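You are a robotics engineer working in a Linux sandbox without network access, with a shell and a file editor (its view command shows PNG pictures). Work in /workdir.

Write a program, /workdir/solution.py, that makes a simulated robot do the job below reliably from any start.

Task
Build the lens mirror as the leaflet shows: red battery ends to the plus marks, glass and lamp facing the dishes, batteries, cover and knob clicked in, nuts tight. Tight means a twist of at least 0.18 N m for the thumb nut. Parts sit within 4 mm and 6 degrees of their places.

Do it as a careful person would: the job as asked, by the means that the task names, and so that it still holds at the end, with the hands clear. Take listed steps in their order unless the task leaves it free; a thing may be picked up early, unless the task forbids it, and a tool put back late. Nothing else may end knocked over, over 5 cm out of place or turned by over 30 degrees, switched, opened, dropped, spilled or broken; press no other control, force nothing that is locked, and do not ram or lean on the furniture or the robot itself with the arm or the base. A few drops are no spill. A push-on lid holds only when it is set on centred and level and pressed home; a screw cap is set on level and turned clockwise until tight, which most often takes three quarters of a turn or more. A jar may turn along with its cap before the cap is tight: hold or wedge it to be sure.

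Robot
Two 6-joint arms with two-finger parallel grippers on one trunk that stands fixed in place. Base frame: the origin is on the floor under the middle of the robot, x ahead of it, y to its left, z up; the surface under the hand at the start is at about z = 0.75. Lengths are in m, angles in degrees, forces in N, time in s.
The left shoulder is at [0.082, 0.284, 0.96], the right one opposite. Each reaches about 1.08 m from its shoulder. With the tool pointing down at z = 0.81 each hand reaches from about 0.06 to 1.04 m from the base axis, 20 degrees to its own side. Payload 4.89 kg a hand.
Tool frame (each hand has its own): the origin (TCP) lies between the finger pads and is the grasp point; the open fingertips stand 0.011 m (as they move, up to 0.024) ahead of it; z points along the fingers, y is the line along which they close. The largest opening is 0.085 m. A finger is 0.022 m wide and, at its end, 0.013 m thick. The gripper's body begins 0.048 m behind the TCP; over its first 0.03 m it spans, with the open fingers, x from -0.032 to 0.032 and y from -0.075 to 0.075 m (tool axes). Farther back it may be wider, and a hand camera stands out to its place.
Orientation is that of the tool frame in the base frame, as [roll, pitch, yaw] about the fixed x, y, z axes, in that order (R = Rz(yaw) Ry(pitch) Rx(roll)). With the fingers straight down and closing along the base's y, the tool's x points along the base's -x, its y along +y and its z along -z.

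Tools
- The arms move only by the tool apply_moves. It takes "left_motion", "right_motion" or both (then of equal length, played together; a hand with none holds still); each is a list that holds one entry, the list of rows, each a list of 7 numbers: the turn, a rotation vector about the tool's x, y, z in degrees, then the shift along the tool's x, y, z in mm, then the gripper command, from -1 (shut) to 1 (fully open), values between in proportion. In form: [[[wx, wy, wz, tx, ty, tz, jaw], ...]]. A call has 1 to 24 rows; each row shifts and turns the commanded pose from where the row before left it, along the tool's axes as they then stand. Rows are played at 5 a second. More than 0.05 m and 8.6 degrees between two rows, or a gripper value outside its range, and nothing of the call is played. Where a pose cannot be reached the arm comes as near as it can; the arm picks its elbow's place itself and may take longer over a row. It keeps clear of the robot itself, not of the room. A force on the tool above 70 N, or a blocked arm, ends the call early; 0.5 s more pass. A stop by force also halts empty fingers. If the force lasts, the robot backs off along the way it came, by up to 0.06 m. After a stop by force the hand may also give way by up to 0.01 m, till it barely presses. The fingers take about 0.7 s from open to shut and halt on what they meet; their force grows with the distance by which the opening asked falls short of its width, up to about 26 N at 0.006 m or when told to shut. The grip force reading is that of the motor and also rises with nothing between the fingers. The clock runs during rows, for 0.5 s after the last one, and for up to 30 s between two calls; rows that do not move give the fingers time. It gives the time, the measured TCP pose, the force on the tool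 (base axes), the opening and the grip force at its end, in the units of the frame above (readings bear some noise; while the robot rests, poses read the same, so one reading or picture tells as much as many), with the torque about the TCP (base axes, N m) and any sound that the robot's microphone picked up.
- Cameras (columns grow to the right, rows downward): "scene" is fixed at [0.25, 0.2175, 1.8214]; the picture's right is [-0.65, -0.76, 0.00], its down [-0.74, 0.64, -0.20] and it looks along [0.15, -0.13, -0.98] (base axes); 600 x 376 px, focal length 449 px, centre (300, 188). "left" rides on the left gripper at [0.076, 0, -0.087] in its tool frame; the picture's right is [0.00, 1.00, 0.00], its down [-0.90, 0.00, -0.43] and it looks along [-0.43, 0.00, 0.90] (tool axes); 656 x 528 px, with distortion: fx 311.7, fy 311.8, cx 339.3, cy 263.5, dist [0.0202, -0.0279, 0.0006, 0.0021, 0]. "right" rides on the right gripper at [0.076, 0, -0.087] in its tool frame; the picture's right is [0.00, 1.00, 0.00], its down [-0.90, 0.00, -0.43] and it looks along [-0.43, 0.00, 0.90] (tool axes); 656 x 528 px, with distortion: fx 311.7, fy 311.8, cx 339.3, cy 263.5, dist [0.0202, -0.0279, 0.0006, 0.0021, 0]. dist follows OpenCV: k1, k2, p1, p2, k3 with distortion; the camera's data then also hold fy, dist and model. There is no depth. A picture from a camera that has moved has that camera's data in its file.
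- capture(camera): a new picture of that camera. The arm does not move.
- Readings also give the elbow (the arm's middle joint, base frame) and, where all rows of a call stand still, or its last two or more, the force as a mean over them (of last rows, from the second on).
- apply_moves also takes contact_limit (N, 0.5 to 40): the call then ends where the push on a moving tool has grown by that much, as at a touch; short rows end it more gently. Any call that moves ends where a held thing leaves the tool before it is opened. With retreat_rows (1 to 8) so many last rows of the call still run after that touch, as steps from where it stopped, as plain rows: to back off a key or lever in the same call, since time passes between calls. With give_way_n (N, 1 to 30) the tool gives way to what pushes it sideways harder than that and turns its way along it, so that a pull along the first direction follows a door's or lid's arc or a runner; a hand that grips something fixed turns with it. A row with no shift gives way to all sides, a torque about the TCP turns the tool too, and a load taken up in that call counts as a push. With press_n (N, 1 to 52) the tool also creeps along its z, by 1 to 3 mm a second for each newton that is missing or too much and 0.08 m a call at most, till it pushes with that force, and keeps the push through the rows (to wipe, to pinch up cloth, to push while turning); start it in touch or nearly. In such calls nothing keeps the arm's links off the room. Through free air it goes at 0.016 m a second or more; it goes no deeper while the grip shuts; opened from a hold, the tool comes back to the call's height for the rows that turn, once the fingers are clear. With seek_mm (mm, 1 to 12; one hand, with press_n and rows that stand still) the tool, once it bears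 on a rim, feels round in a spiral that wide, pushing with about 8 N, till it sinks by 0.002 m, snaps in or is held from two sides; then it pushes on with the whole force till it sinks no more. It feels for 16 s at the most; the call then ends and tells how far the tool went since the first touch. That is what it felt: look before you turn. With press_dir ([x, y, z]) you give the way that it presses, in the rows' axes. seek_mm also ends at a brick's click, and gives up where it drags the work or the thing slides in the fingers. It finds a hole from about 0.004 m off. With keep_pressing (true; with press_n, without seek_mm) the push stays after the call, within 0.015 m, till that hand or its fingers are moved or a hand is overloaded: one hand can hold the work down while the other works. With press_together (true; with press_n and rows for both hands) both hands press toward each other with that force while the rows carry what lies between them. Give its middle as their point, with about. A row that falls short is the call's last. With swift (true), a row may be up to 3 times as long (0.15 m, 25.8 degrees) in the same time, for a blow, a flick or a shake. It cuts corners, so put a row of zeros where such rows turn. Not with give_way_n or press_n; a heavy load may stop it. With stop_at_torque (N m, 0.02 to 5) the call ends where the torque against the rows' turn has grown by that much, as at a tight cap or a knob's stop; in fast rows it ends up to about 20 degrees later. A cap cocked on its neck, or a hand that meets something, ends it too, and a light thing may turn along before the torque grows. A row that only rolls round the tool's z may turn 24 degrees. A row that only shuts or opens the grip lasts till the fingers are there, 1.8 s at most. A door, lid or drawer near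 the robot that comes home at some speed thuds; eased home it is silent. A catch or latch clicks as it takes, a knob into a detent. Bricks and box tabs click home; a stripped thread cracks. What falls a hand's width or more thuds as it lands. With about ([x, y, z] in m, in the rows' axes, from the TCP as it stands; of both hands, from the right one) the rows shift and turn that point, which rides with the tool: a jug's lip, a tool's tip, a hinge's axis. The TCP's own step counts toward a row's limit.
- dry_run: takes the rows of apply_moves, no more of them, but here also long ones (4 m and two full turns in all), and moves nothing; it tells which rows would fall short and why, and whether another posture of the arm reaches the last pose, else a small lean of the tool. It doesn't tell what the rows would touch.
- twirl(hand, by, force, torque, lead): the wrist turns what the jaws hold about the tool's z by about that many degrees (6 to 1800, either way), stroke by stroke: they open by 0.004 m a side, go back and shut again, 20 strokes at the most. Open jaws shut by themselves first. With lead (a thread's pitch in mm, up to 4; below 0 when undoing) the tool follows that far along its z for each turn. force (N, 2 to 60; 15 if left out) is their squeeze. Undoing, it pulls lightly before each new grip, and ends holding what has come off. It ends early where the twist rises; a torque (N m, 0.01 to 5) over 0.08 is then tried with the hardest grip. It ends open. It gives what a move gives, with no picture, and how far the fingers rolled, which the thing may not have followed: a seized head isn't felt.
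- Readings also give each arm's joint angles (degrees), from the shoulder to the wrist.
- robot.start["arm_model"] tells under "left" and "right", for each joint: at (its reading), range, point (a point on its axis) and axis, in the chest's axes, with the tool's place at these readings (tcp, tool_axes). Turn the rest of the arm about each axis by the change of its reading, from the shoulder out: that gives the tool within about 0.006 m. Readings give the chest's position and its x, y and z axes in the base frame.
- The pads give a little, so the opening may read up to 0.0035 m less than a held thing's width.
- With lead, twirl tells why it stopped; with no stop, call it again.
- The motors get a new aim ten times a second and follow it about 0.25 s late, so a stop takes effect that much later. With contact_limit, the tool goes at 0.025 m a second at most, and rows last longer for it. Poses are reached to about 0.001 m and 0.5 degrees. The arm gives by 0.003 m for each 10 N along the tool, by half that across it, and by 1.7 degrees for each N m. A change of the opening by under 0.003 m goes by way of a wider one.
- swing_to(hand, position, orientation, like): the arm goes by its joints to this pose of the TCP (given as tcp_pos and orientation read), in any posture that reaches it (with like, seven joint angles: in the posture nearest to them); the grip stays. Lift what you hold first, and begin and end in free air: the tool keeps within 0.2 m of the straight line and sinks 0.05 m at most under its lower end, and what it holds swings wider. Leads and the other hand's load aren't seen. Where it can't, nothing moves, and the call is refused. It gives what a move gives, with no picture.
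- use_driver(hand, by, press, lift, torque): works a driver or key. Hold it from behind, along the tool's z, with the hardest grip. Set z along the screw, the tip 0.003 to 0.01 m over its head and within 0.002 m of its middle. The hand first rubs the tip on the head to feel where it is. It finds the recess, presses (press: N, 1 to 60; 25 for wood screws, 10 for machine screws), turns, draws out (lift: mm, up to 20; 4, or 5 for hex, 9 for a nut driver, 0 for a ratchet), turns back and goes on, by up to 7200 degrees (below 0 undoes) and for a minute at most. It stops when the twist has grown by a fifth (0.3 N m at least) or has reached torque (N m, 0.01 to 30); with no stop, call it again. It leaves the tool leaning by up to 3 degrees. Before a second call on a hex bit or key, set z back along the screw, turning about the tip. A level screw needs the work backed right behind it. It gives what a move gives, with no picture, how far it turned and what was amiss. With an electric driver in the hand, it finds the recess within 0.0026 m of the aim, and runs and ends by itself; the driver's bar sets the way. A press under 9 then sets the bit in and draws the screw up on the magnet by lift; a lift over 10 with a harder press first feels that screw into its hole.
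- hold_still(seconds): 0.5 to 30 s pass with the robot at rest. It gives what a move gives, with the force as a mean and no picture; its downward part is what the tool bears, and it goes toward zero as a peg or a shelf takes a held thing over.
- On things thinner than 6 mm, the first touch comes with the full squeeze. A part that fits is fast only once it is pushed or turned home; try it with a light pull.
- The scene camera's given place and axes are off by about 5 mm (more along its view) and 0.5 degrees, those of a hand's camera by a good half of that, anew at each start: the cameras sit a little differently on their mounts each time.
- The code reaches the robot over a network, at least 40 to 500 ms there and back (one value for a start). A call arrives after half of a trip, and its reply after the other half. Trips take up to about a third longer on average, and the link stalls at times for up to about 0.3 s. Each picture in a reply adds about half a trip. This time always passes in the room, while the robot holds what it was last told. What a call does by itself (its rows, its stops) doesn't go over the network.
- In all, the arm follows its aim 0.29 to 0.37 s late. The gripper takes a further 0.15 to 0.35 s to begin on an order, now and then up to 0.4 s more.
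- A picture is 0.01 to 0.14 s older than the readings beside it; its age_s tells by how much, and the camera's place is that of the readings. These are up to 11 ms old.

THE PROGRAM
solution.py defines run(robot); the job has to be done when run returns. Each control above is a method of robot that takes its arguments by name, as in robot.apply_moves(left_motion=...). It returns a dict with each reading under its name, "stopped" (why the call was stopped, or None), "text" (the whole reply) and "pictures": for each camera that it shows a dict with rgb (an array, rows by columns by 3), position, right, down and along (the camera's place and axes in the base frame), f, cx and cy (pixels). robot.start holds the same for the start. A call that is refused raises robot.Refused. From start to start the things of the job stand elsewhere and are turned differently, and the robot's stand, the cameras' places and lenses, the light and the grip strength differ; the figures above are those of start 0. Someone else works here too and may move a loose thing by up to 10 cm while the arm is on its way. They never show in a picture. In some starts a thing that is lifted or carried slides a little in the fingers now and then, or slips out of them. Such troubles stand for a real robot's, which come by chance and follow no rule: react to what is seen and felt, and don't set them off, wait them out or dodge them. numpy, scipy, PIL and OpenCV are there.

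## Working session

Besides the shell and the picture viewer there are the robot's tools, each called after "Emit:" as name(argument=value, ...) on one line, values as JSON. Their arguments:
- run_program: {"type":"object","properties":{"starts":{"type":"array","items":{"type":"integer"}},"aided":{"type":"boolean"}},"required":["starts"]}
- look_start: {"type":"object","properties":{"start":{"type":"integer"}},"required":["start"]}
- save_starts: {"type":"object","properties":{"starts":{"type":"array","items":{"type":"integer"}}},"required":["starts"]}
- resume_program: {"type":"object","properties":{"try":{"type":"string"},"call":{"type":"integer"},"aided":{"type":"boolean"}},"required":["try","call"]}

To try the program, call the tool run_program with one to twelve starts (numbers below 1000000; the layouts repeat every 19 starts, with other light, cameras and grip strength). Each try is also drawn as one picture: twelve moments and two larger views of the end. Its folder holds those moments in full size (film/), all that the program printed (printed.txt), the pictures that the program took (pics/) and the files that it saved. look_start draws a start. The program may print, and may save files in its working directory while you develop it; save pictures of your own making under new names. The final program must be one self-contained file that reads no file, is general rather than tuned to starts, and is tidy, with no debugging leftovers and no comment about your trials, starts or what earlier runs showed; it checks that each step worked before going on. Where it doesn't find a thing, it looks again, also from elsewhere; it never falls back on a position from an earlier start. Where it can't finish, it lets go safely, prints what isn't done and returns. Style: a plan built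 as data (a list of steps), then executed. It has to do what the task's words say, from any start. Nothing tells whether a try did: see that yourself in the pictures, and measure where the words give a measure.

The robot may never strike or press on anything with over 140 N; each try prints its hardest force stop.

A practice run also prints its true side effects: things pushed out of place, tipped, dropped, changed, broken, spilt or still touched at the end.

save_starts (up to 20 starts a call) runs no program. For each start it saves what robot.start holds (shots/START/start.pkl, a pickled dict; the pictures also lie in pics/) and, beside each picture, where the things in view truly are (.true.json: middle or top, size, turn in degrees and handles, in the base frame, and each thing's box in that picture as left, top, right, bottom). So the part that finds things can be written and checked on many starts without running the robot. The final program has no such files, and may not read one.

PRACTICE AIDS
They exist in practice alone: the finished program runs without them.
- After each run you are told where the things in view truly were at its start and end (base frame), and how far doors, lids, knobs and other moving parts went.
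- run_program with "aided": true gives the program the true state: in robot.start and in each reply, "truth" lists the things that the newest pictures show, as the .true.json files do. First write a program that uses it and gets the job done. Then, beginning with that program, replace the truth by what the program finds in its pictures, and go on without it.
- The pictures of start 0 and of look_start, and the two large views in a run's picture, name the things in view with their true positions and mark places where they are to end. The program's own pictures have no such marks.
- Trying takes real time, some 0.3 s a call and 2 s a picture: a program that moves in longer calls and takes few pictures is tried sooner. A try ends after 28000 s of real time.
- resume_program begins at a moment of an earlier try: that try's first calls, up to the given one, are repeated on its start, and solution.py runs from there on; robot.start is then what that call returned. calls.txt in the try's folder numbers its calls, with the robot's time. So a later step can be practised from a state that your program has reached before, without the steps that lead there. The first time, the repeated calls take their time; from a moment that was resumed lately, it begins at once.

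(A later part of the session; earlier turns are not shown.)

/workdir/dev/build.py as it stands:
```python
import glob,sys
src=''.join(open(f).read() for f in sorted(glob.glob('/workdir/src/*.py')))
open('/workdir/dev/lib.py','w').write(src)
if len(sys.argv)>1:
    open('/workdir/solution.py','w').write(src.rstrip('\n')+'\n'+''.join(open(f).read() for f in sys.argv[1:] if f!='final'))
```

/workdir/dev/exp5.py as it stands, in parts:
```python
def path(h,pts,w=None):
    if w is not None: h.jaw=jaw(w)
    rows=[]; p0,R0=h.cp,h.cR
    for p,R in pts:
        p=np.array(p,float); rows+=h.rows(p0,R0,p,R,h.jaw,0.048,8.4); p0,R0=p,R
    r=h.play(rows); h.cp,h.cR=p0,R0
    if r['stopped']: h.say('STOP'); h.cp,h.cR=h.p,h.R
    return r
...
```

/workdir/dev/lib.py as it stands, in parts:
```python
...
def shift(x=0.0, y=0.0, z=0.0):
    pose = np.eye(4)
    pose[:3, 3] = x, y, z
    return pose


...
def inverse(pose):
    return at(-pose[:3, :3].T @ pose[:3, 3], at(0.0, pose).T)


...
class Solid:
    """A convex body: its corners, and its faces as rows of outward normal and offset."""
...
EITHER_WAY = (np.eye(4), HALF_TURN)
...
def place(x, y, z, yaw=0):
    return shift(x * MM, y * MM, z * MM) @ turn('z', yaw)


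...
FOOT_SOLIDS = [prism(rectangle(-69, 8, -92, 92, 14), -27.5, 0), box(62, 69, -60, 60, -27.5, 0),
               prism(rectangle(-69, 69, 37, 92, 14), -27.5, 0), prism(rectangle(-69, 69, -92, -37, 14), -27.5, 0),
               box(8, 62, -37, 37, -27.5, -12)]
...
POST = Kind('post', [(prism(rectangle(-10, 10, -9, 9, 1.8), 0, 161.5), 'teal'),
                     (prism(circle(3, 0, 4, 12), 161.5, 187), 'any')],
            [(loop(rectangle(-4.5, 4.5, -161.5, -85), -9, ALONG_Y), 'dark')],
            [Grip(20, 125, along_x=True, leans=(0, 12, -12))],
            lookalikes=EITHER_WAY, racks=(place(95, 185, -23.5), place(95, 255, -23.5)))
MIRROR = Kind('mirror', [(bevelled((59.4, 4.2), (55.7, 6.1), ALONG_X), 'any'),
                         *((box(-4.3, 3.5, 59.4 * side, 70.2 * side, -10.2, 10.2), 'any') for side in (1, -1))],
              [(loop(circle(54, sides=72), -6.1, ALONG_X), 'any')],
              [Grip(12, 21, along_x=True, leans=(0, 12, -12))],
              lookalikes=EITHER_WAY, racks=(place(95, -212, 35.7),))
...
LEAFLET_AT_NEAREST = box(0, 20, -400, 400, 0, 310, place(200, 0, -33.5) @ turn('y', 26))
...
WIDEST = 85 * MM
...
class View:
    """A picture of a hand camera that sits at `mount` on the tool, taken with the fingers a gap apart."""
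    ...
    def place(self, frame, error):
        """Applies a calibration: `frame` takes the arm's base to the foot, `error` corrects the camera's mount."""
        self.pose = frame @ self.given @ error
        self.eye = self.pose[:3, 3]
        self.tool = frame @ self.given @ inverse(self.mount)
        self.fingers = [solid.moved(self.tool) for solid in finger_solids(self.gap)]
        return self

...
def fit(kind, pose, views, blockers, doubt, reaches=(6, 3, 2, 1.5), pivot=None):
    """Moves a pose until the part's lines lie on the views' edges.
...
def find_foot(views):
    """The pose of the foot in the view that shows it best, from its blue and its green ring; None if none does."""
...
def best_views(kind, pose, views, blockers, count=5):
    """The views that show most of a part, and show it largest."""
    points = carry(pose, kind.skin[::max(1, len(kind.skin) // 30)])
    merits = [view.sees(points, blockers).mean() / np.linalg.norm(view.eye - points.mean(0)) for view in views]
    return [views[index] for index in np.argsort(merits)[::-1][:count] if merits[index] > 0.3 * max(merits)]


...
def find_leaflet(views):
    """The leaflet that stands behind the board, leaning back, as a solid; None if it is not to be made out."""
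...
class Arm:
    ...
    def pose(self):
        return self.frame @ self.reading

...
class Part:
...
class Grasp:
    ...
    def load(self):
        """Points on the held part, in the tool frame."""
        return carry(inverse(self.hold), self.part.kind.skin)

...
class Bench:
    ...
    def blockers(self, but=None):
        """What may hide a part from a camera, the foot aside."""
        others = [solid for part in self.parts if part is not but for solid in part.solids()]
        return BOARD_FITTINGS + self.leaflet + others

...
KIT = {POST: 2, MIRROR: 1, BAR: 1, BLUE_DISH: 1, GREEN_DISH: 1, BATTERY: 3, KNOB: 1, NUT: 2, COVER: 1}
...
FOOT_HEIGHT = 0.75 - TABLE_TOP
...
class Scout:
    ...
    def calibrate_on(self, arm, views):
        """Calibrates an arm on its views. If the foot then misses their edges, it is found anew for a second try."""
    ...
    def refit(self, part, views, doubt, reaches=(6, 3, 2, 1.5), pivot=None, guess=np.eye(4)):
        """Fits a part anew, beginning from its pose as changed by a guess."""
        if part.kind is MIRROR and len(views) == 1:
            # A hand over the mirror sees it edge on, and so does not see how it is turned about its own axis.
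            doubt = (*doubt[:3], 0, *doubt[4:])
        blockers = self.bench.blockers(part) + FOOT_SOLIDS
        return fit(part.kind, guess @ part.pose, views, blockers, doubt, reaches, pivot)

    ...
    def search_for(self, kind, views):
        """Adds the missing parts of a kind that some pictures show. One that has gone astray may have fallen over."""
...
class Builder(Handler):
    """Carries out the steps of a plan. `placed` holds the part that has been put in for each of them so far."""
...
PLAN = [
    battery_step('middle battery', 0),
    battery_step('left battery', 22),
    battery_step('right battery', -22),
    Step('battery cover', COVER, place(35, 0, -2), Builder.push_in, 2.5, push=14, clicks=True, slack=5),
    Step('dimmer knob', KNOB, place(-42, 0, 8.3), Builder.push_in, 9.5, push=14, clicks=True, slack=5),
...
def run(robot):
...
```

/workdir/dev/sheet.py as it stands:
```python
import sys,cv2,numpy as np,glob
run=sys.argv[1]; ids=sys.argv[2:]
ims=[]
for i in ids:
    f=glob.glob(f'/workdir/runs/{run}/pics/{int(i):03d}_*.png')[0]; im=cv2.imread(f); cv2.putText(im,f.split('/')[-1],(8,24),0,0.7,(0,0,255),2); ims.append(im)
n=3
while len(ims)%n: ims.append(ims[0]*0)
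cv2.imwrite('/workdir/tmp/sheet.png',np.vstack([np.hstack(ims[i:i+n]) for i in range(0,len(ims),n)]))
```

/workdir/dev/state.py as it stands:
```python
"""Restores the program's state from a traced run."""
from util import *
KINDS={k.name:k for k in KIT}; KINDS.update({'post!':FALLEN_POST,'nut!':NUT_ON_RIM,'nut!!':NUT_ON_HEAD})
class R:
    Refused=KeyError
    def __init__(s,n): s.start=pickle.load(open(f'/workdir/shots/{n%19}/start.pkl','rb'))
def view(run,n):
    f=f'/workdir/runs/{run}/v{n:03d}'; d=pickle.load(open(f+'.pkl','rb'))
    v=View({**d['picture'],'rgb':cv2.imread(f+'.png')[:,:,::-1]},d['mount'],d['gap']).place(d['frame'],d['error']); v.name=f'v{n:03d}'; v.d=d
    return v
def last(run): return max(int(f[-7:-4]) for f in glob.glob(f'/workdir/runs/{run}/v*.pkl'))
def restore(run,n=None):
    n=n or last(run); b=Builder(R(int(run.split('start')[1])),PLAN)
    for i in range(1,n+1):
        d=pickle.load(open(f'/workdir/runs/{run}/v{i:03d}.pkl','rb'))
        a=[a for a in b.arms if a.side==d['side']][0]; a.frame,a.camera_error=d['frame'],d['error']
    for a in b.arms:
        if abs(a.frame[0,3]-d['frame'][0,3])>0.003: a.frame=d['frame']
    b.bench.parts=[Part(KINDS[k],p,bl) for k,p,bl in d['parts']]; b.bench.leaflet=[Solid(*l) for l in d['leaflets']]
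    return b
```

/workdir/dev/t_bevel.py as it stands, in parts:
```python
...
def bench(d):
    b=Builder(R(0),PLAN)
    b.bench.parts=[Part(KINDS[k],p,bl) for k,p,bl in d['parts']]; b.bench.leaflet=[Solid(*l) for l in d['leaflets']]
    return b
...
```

View /workdir/tmp/s75.png

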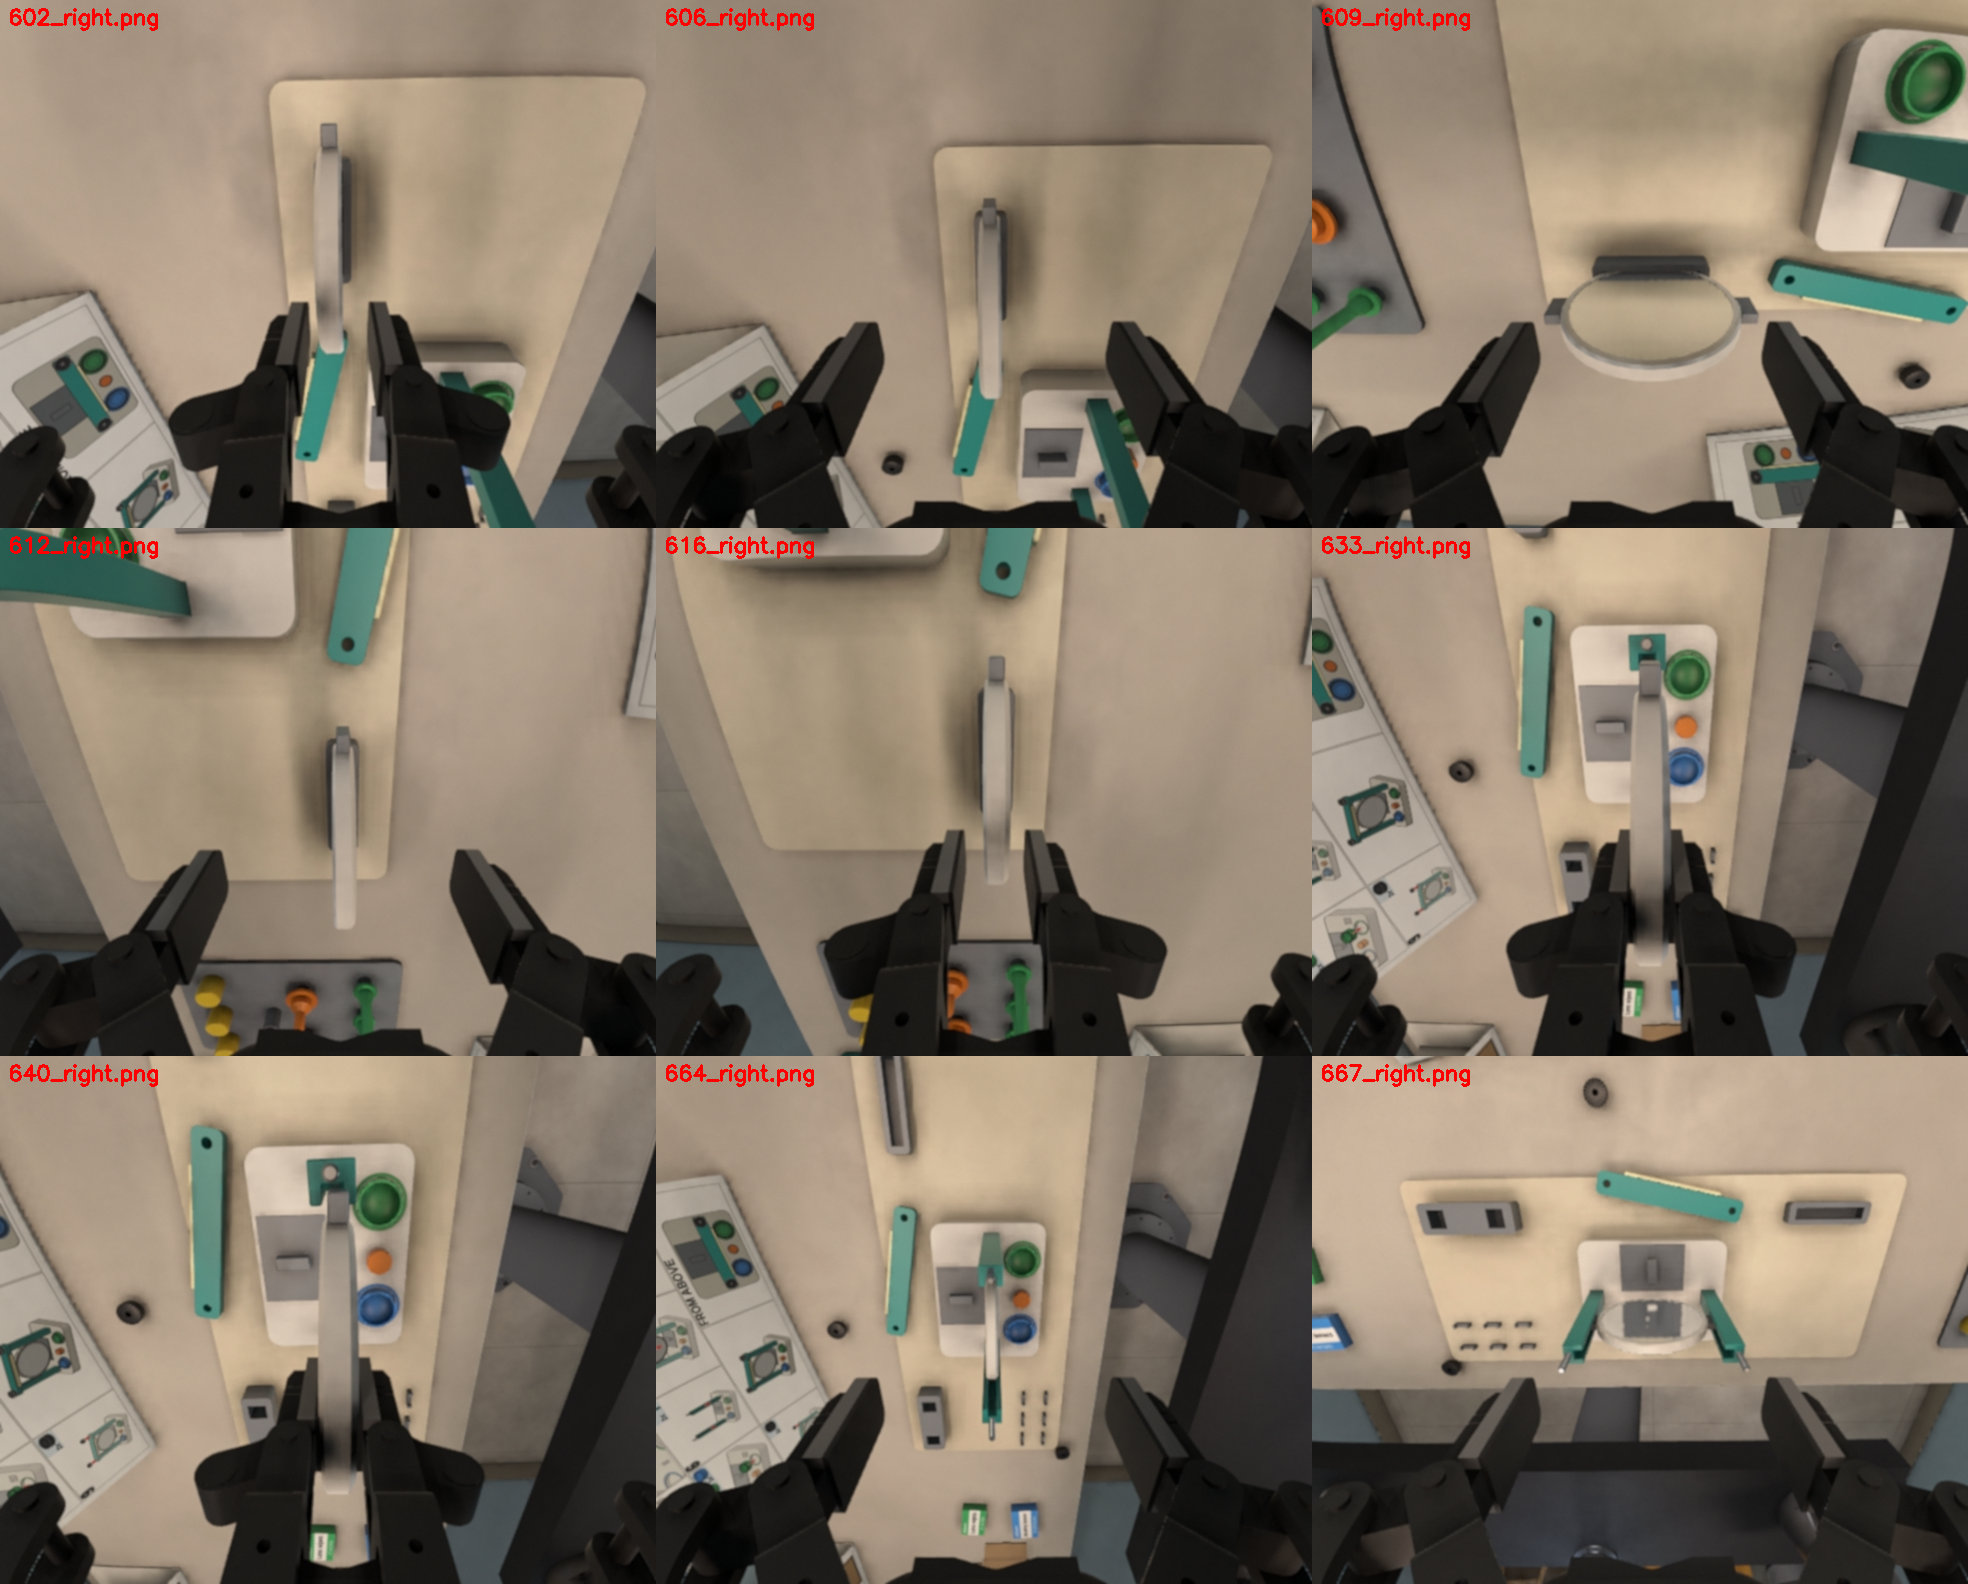

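View /workdir/tmp/s71.png

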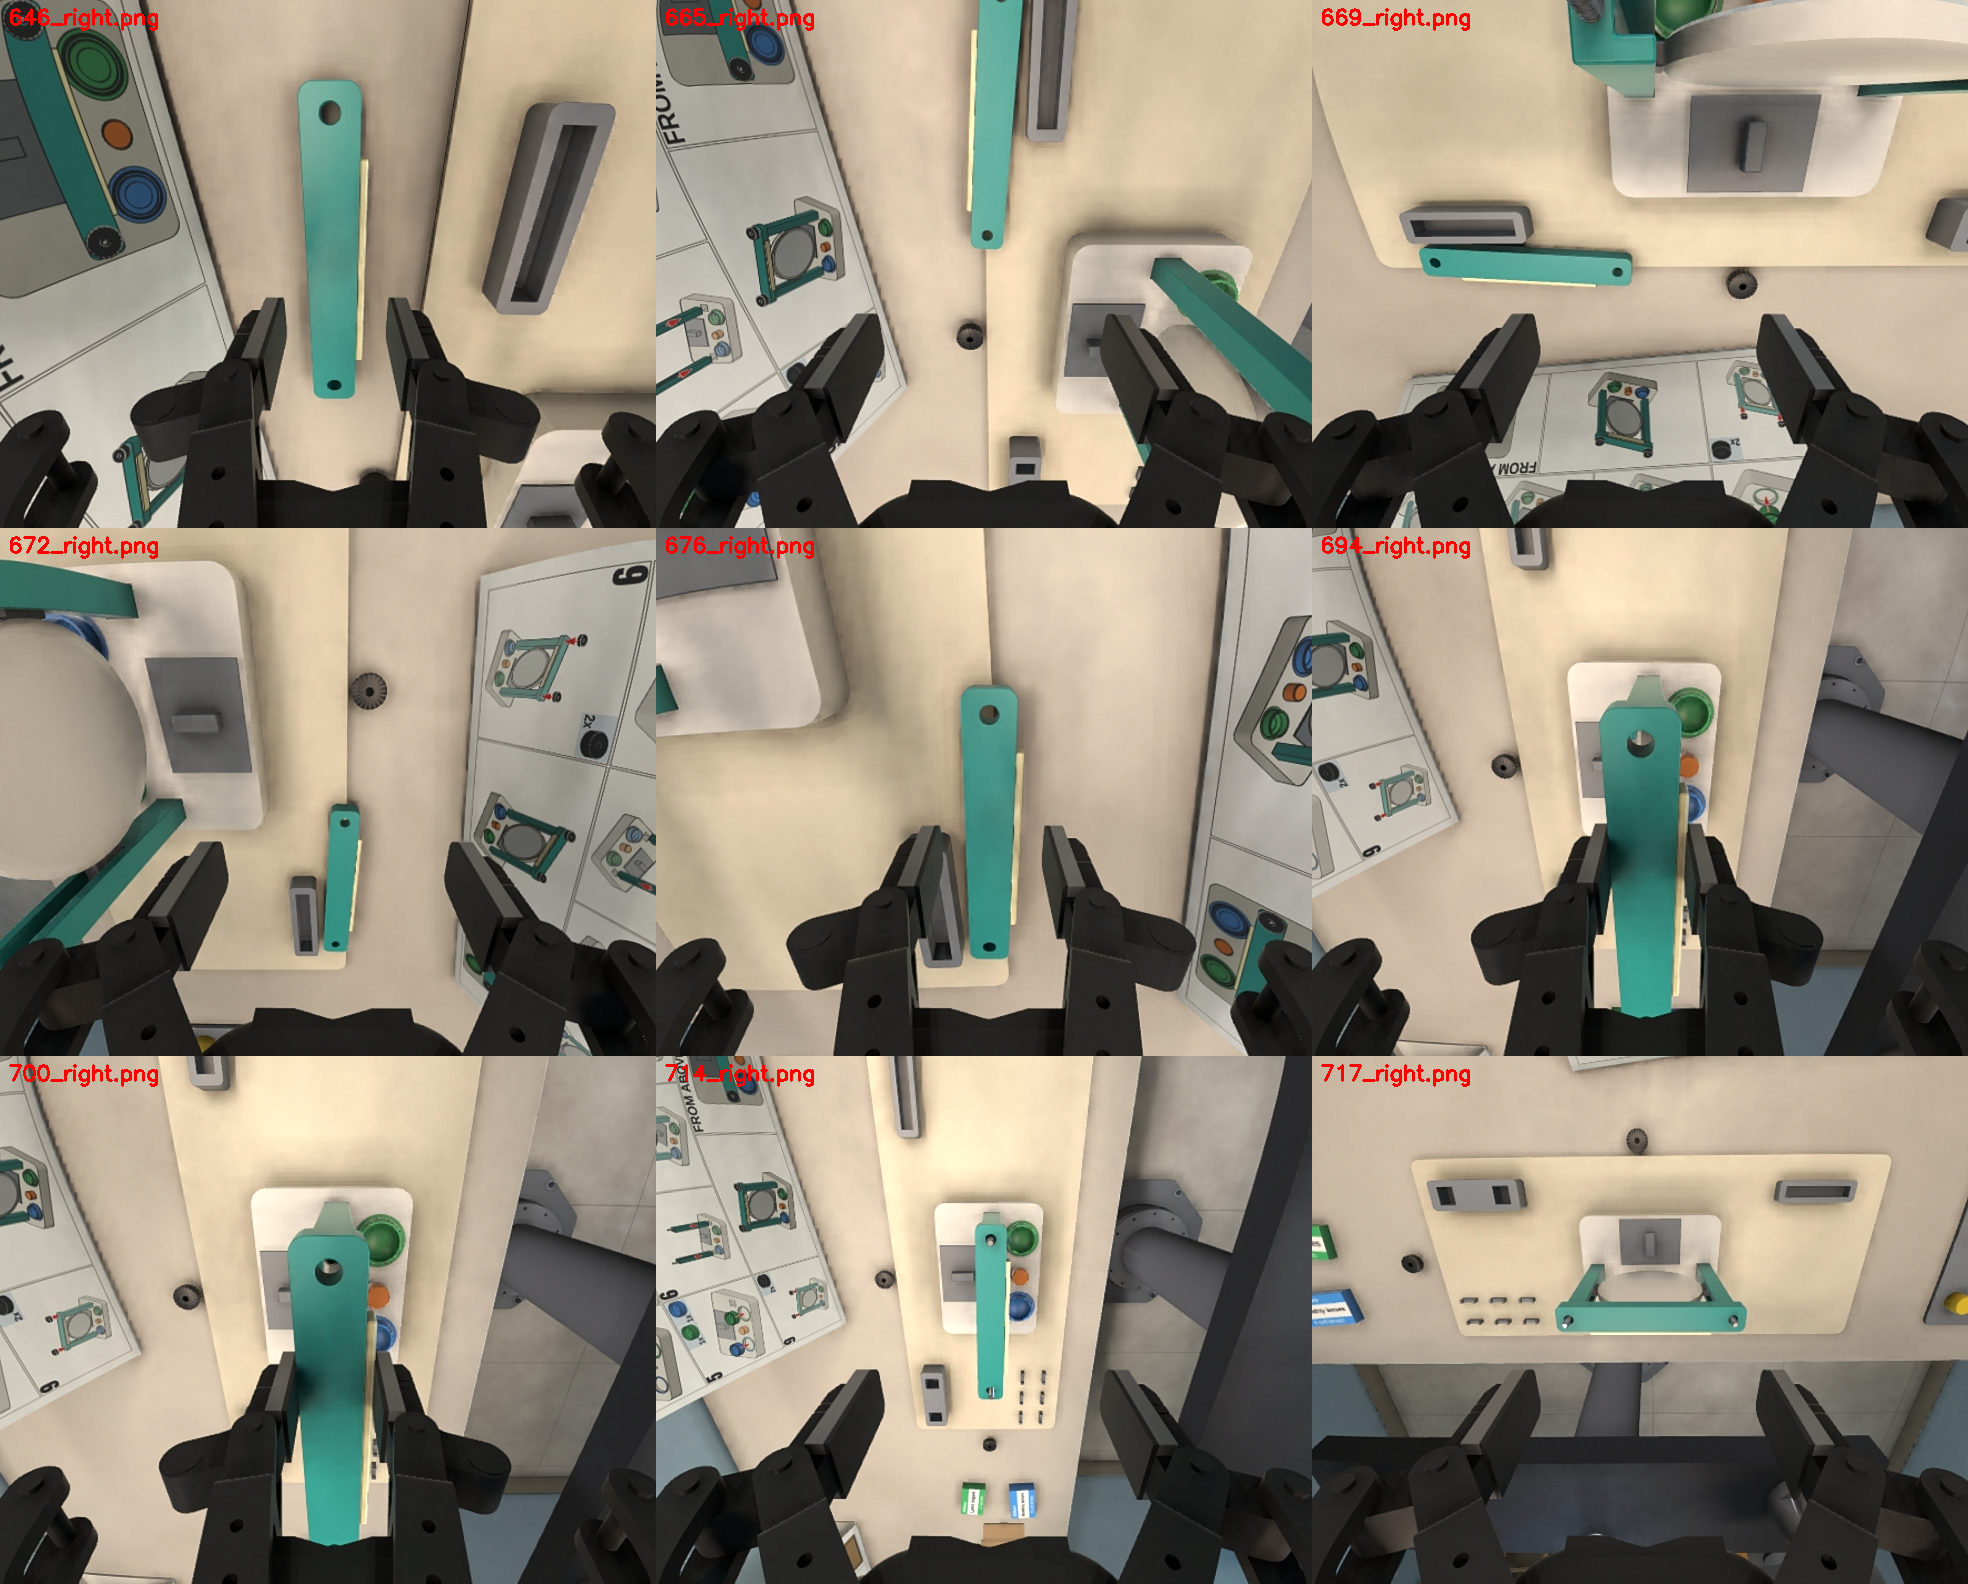

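View /workdir/runs/022_start71/film.png

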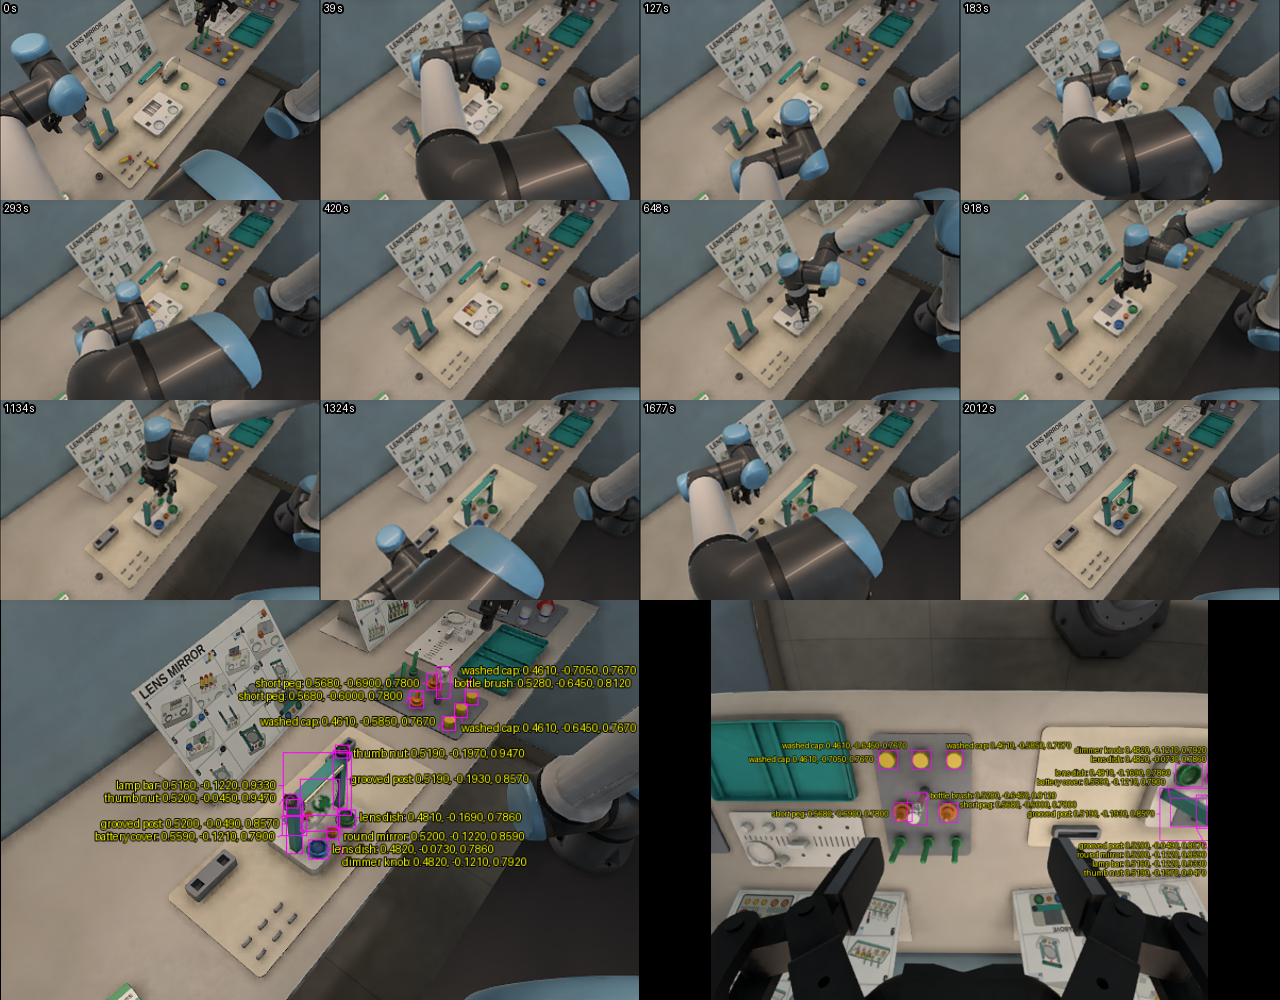

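```bash
cd /workdir; ls runs/022_start71/film; python - <<'E'
import json,glob
for t in json.load(open(glob.glob('/workdir/shots/14/pics/*scene*.true.json')[0])):
    print(t)
E
```

```text
00_0s.png
01_39s.png
02_127s.png
03_183s.png
04_293s.png
05_420s.png
06_648s.png
07_918s.png
08_1134s.png
09_1324s.png
10_1677s.png
11_2012s.png
time_s
things
```

```bash
cd /workdir; python - <<'E'
import json,glob
d=json.load(open(glob.glob('/workdir/shots/14/pics/*scene*.true.json')[0]))
for t in d['things']:
    if t['name'] in('lamp bar','round mirror','grooved post','thumb nut','battery cover'): print(t)
E
python - <<'E'
import cv2,numpy as np
a=cv2.imread('/workdir/runs/022_start71/pics/646_right.png')[60:420,270:400]
b=cv2.imread('/workdir/runs/022_start71/pics/676_right.png')[140:460,280:400]
c=cv2.imread('/workdir/runs/022_start71/pics/694_right.png')[140:500,260:400]
import glob
f=lambda x:cv2.resize(x,(int(x.shape[1]*1000/x.shape[0]),1000),interpolation=cv2.INTER_CUBIC)
ims=[f(a),f(b),f(c)]
cv2.imwrite('/workdir/tmp/bar.png',np.hstack(ims))
E
python dev/sheet.py 022_start71 953 956 959 962 822 826; ls tmp | head -80
```

```text
{'name': 'grooved post', 'centre': [0.618, 0.134, 0.853], 'size': [0.018, 0.02, 0.187], 'yaw': -90.0, 'tilt': 0, 'foot_top_z': [0.76, 0.947], 'box': [181, 236, 207, 280]}
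{'name': 'grooved post', 'centre': [0.618, 0.064, 0.853], 'size': [0.018, 0.02, 0.187], 'yaw': -90.0, 'tilt': 0, 'foot_top_z': [0.76, 0.947], 'box': [205, 211, 228, 257]}
{'name': 'round mirror', 'centre': [0.618, -0.333, 0.819], 'size': [0.141, 0.012, 0.119], 'yaw': -90.0, 'tilt': 0, 'foot_top_z': [0.76, 0.879], 'box': [300, 114, 331, 157]}
{'name': 'lamp bar', 'centre': [0.711, -0.299, 0.757], 'size': [0.176, 0.03, 0.014], 'yaw': -88.0, 'tilt': 0, 'foot_top_z': [0.75, 0.764], 'box': [260, 124, 300, 168]}
{'name': 'thumb nut', 'centre': [0.677, -0.106, 0.757], 'size': [0.026, 0.026, 0.014], 'yaw': -95.0, 'tilt': 0, 'foot_top_z': [0.75, 0.764], 'box': [243, 191, 254, 201]}
{'name': 'thumb nut', 'centre': [0.526, 0.224, 0.757], 'size': [0.026, 0.026, 0.014], 'yaw': -77.0, 'tilt': 0, 'foot_top_z': [0.75, 0.764], 'box': [201, 329, 214, 343]}
{'name': 'battery cover', 'centre': [0.743, 0.114, 0.758], 'size': [0.08, 0.06, 0.017], 'yaw': 89.0, 'tilt': 0, 'foot_top_z': [0.75, 0.767], 'box': [148, 228, 191, 265]}
a.png
a.txt
audit.png
b.png
b.txt
bar.png
bench_mirror.pkl
bench_post.pkl
c.png
cal.pkl
cal7_1.pkl
cal7_12.pkl
cal7_4.pkl
cal7_6.pkl
delta_r.npy
err0.pkl
f1.txt
f2.txt
fakeA.txt
fakeB.txt
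h1.txt
h2.txt
l0.png
l1.png
l2.png
m51.png
margin0.pkl
margin1.pkl
o1.txt
o2.txt
oa
ob
reg_lib.pkl
reg_lib_b.pkl
reg_lib_old.pkl
s0.txt
s1.txt
s71.png
s75.png
sheet.png
sheet0.png
sheet1.png
sheet2.png
sheet3.png
tail.py
w1.txt
w2.txt
```

View /workdir/tmp/bar.png

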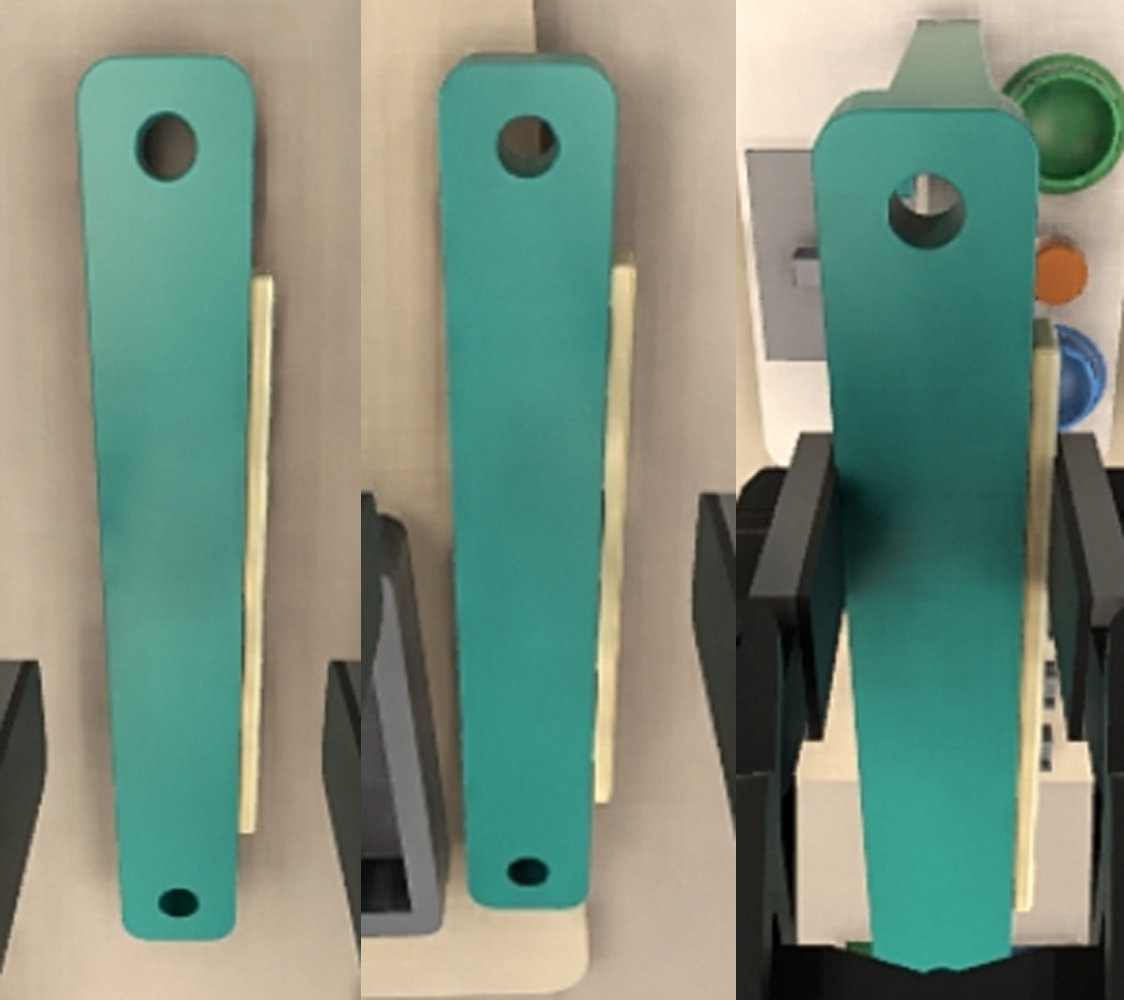

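View /workdir/tmp/sheet.png

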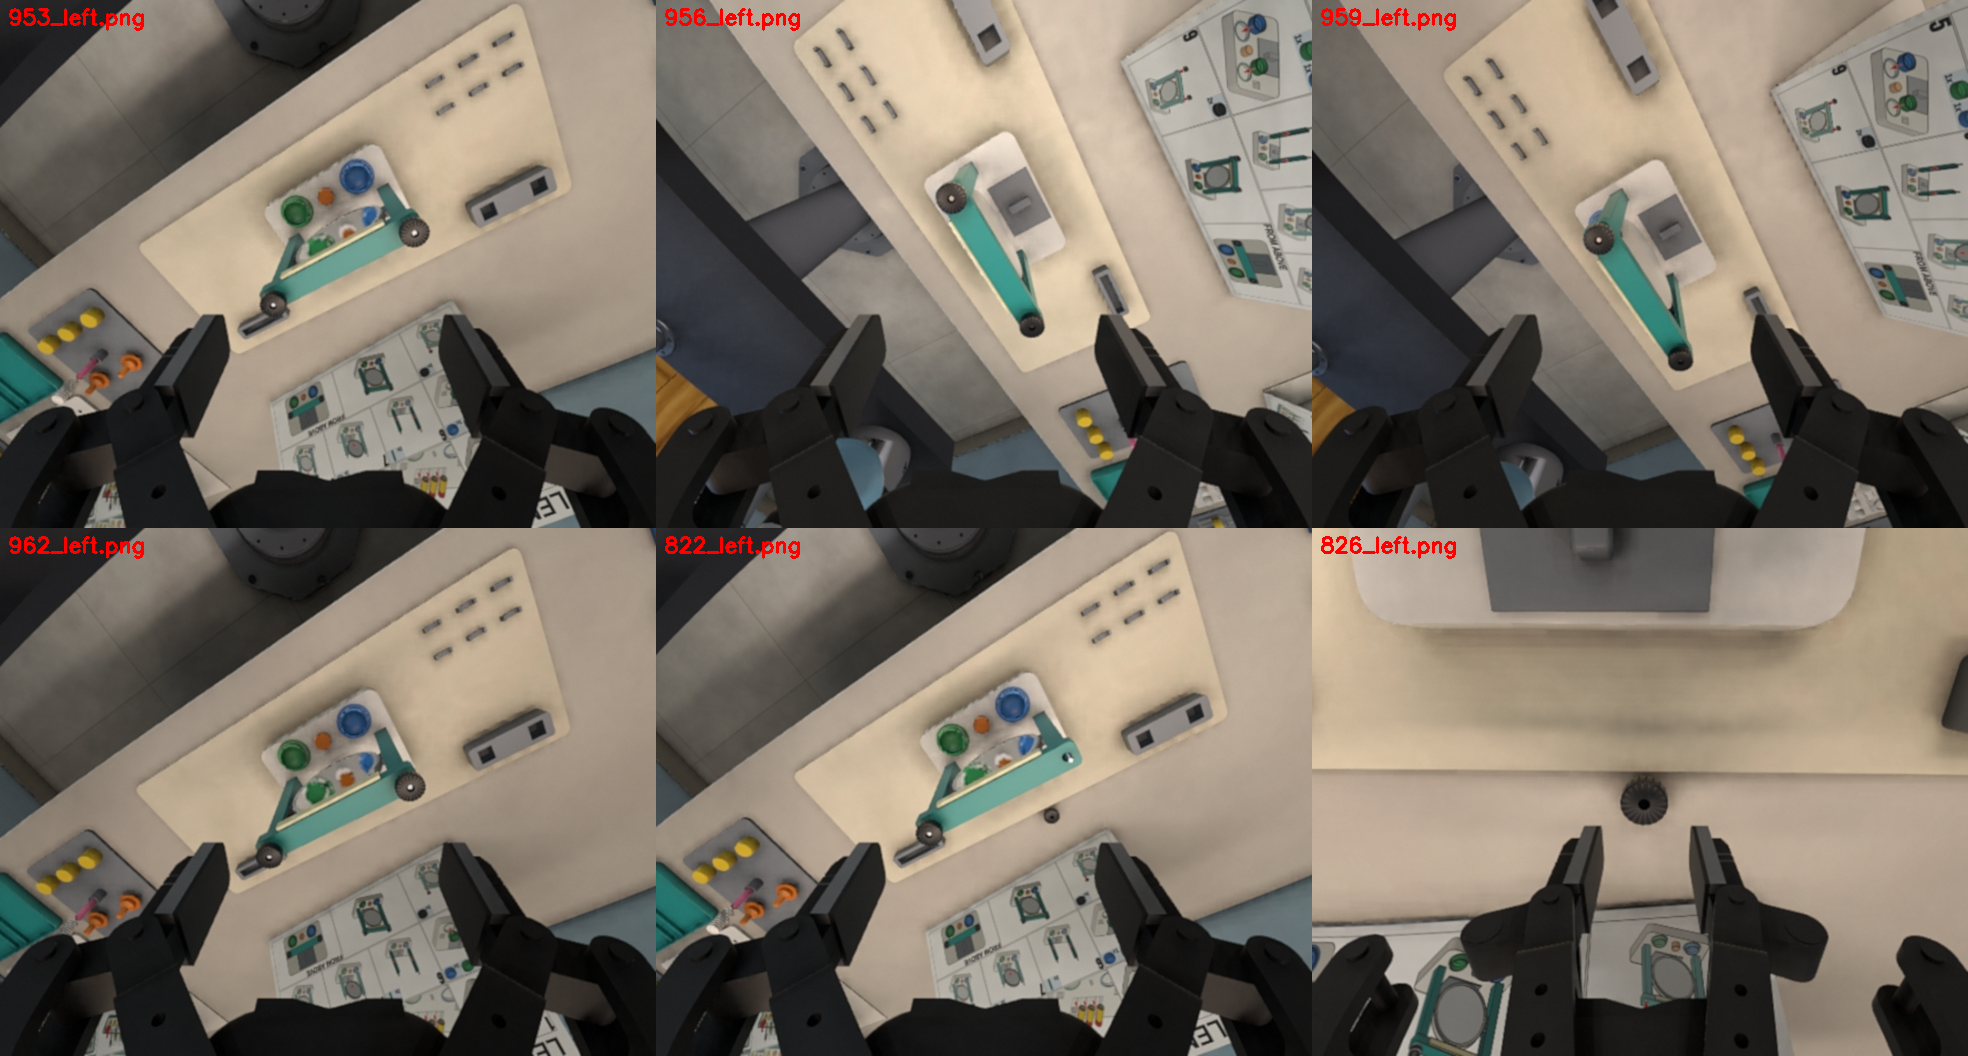

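```bash
cd /workdir/dev; cat util.py; cat t_stock2.py; cat > plain.py <<'E'
"""Views of an untraced run, calibrated as the program does it."""
from util import *
import json,os
class R:
    Refused=KeyError
    def __init__(s,n): s.start=pickle.load(open(f'/workdir/shots/{n%19}/start.pkl','rb'))
def load(run,b,gap=WIDEST):
    out=[]
    for f in sorted(glob.glob(f'/workdir/runs/{run}/pics/*.json'),key=lambda f:int(f.split('/')[-1].split('_')[0])):
        n,side=f.split('/')[-1][:-5].split('_')
        if int(n)==0 or side not in('left','right'): continue
        arm=[a for a in b.arms if a.side==side][0]
        v=View({**json.load(open(f)),'rgb':cv2.imread(f[:-5]+'.png')[:,:,::-1]},arm.mount,gap); v.name=int(n); v.arm=arm; out.append(v)
    return out
def setup(run):
    b=Builder(R(int(run.split('start')[1])),PLAN); vs=load(run,b)
    # the first looks: right, left; then the left arm's; then the right arm's
    runs=[list(g) for _,g in itertools.groupby(vs[1:],key=lambda v:v.arm)]
    first={b.arms[0]:runs[0],b.arms[1]:vs[:1]+runs[1][:8]}
    c=f'/workdir/tmp/cal_{run}.pkl'
    if os.path.exists(c): cal,leaf=pickle.load(open(c,'rb'))
    else:
        base=shift(-0.47,0,-FOOT_HEIGHT)
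        for v in vs: v.place(base,np.eye(4))
        foot=find_foot(vs[:2]); b.bench.parts=[Part(k,r) for k in KIT for r in k.racks]; cal=[]
        for a in b.arms:
            a.frame=inverse(foot)@base; a.align=lambda:None
            b.calibrate_on(a,first[a]); cal.append((a.frame,a.camera_error))
        l=find_leaflet([v for a in b.arms for v in first[a][:5]]) or LEAFLET_AT_NEAREST; leaf=(l.corners,l.faces)
        pickle.dump((cal,leaf),open(c,'wb'))
    for a,(f,e) in zip(b.arms,cal): a.frame,a.camera_error=f,e
    for v in vs: v.place(v.arm.frame,v.arm.camera_error)
    b.bench.parts=[]; b.bench.leaflet=[Solid(*leaf)]
    return b,sum(first.values(),[]),{v.name:v for v in vs}
def show(p): return f"{np.round(p[:3,3]*1e3,1).tolist()} {np.round(Rotation.from_matrix(p[:3,:3]).as_euler('xyz',degrees=True),1).tolist()}"
E
cat > t75.py <<'E'
from plain import *
b,first,V=setup('022_start75')
print([v.name for v in first])
b.search_for(POST,first)
solids=b.bench.blockers()+FOOT_SOLIDS
for name,views in (('first',first),('again',[V[606],V[609],V[612]])):
    vs=best_views(MIRROR,MIRROR.racks[0],views,solids); print(name,[v.name for v in vs])
    rough=fit(MIRROR,MIRROR.racks[0],vs,solids,(4,4,3,3,3,3),(8,5,4,3)); print(' rough',round(rough.share,2),show(rough.pose))
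    for w in EITHER_WAY:
        f=fit(MIRROR,rough.pose@w,vs,solids,(4,4,3,3,3,3),(4,2.5,1.5)); print(' ',round(f.share,2),f.seen,f.matched,show(f.pose))
    if name=='first':
        b.search_for(MIRROR,first); m=b.bench.parts[-1]; print('stock',show(m.pose))
        V[602].gap=0.024; V[602].place(V[602].arm.frame,V[602].arm.camera_error)
        f=b.refit(m,[V[602]],(2,2,1,3,3,3)); print('pickup',round(f.share,2),f.seen,show(f.pose), 'tool',show(V[602].tool)); b.bench.parts.pop()
print('616 tool',show(V[616].tool))
E
python build.py; time python t75.py
```

```text
import pickle,glob,os,time,sys
from lib import *
np.set_printoptions(suppress=True,linewidth=200)
MOUNT=shift(0.076, 0, -0.087) @ turn('y', -25.5) @ turn('z', 90)
def loadview(f,cal=None):
    r=pickle.load(open(f,'rb')); side=list(r['pictures'])[0]
    gap=r['last'][side+'_finger_gap'] if 'last' in r else 0.085
    v=View(r['pictures'][side],MOUNT,gap); v.side=side; v.truth=r.get('truth'); v.name=os.path.basename(f)[:-4]; v.last=r.get('last')
    if cal: v.place(*cal[side])
    return v
def draw(kind,pose,view,blockers=(),size=None,out=300,reach=1.5):
    px=view.project(kind.corners(pose)); c=(px.min(0)+px.max(0))/2; h=size or (px.max(0)-px.min(0)).max()/2*1.25+5
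    k=out/(2*h); M=np.array([[k,0,out/2-k*c[0]],[0,k,out/2-k*c[1]]])
    im=cv2.warpAffine(view.pixels,M,(out,out),flags=cv2.INTER_CUBIC)[:,:,::-1].copy()
    s,n,e=match_edges(kind,pose,view,blockers,reach); p=view.project(carry(pose,s))
    for a,b,nn in zip(p,e,n):
        ok=np.isfinite(b[0]) and abs((a-b)@nn)<0.9
        cv2.circle(im,tuple(np.round(M@np.r_[a,1]).astype(int)),1,(255,255,255) if ok else (255,0,255),-1)
    cv2.putText(im,getattr(view,'name',''),(2,12),0,0.4,(0,255,255),1)
    return im
def sheet(ims,cols,f='/workdir/tmp/a.png'):
    ims=list(ims)
    while len(ims)%cols: ims.append(ims[0]*0)
    cv2.imwrite(f,np.vstack([np.hstack(ims[i:i+cols]) for i in range(0,len(ims),cols)]))
def show(p): return f"{np.round(p[:3,3]*1e3,1)} {np.round(Rotation.from_matrix(p[:3,:3]).as_euler('xyz',degrees=True),1)}"
from state import *
import lib
for run in sys.argv[1:]:
    n=int([l for l in open(f'/workdir/runs/{run}/trace.txt').read().split('STOCK')[0].split('\n') if 'pic v' in l][-1].split('pic v')[1][:3])
    b=restore(run,n+1); old=b.bench.parts; V=[view(run,i) for i in range(1,n+1)]
    C={}
    for i in range(n+1,last(run)+1):
        d=pickle.load(open(f'/workdir/runs/{run}/v{i:03d}.pkl','rb')); C.setdefault(d['side'],(d['frame'],d['error']))
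    for v in V: v.place(*C[v.d['side']])
    b.bench.parts=[]; line=run
    for kind in (POST,MIRROR):
        b.search_for(kind,V)
    for p in b.bench.parts:
        o=min([o for o in old if o.kind is p.kind],key=lambda o:distance(o.pose,p.pose))
        vs=best_views(p.kind,p.pose,V,b.bench.blockers(p)+FOOT_SOLIDS)
        s=[fit(p.kind,p.pose@w,vs,b.bench.blockers(p)+FOOT_SOLIDS,(4,4,3,3,3,3),(4,2.5,1.5)).share for w in EITHER_WAY]
        line+=f' | {p.kind.name} d {distance(o.pose,p.pose)*1e3:.1f} a {apart(o.pose,p.pose):.1f} sh {s[0]:.2f}/{s[1]:.2f}'
    print(line,flush=True)
[14, 18, 22, 25, 29, 32, 36, 39, 8, 46, 49, 53, 56, 60, 63, 67, 72]
first [53, 49, 56, 8, 46]
 rough 0.61 [94.8, -212.1, 36.3] [0.3, 0.2, 0.1]
  0.69 [146 149 165 156 163] [113  83 136 124  82] [95.1, -212.1, 35.8] [0.4, 0.3, 0.0]
  0.56 [242 253  96  94 100] [ 99 109  84  82  64] [94.5, -211.9, 36.6] [0.1, 0.3, 179.9]
stock [95.1, -212.1, 35.8] [0.4, 0.3, 0.0]
pickup 0.89 [293] [95.1, -212.3, 36.0] [0.4, -0.2, -0.1] tool [90.6, -209.6, 127.8] [-179.2, -0.4, -91.0]
again [606, 612, 609]
 rough 0.79 [94.9, -212.2, 36.6] [0.2, -0.2, 0.1]
  0.82 [166 167 287] [149 140 222] [95.0, -212.2, 36.7] [0.1, -0.3, 0.1]
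  0.85 [167 167 163] [143 134 145] [94.5, -212.2, 36.2] [-0.2, -0.2, -179.9]
616 tool [93.6, -211.8, 128.0] [-179.7, -0.1, 89.9]
real	0m18.100s
user	0m18.943s
sys	0m0.798s
```

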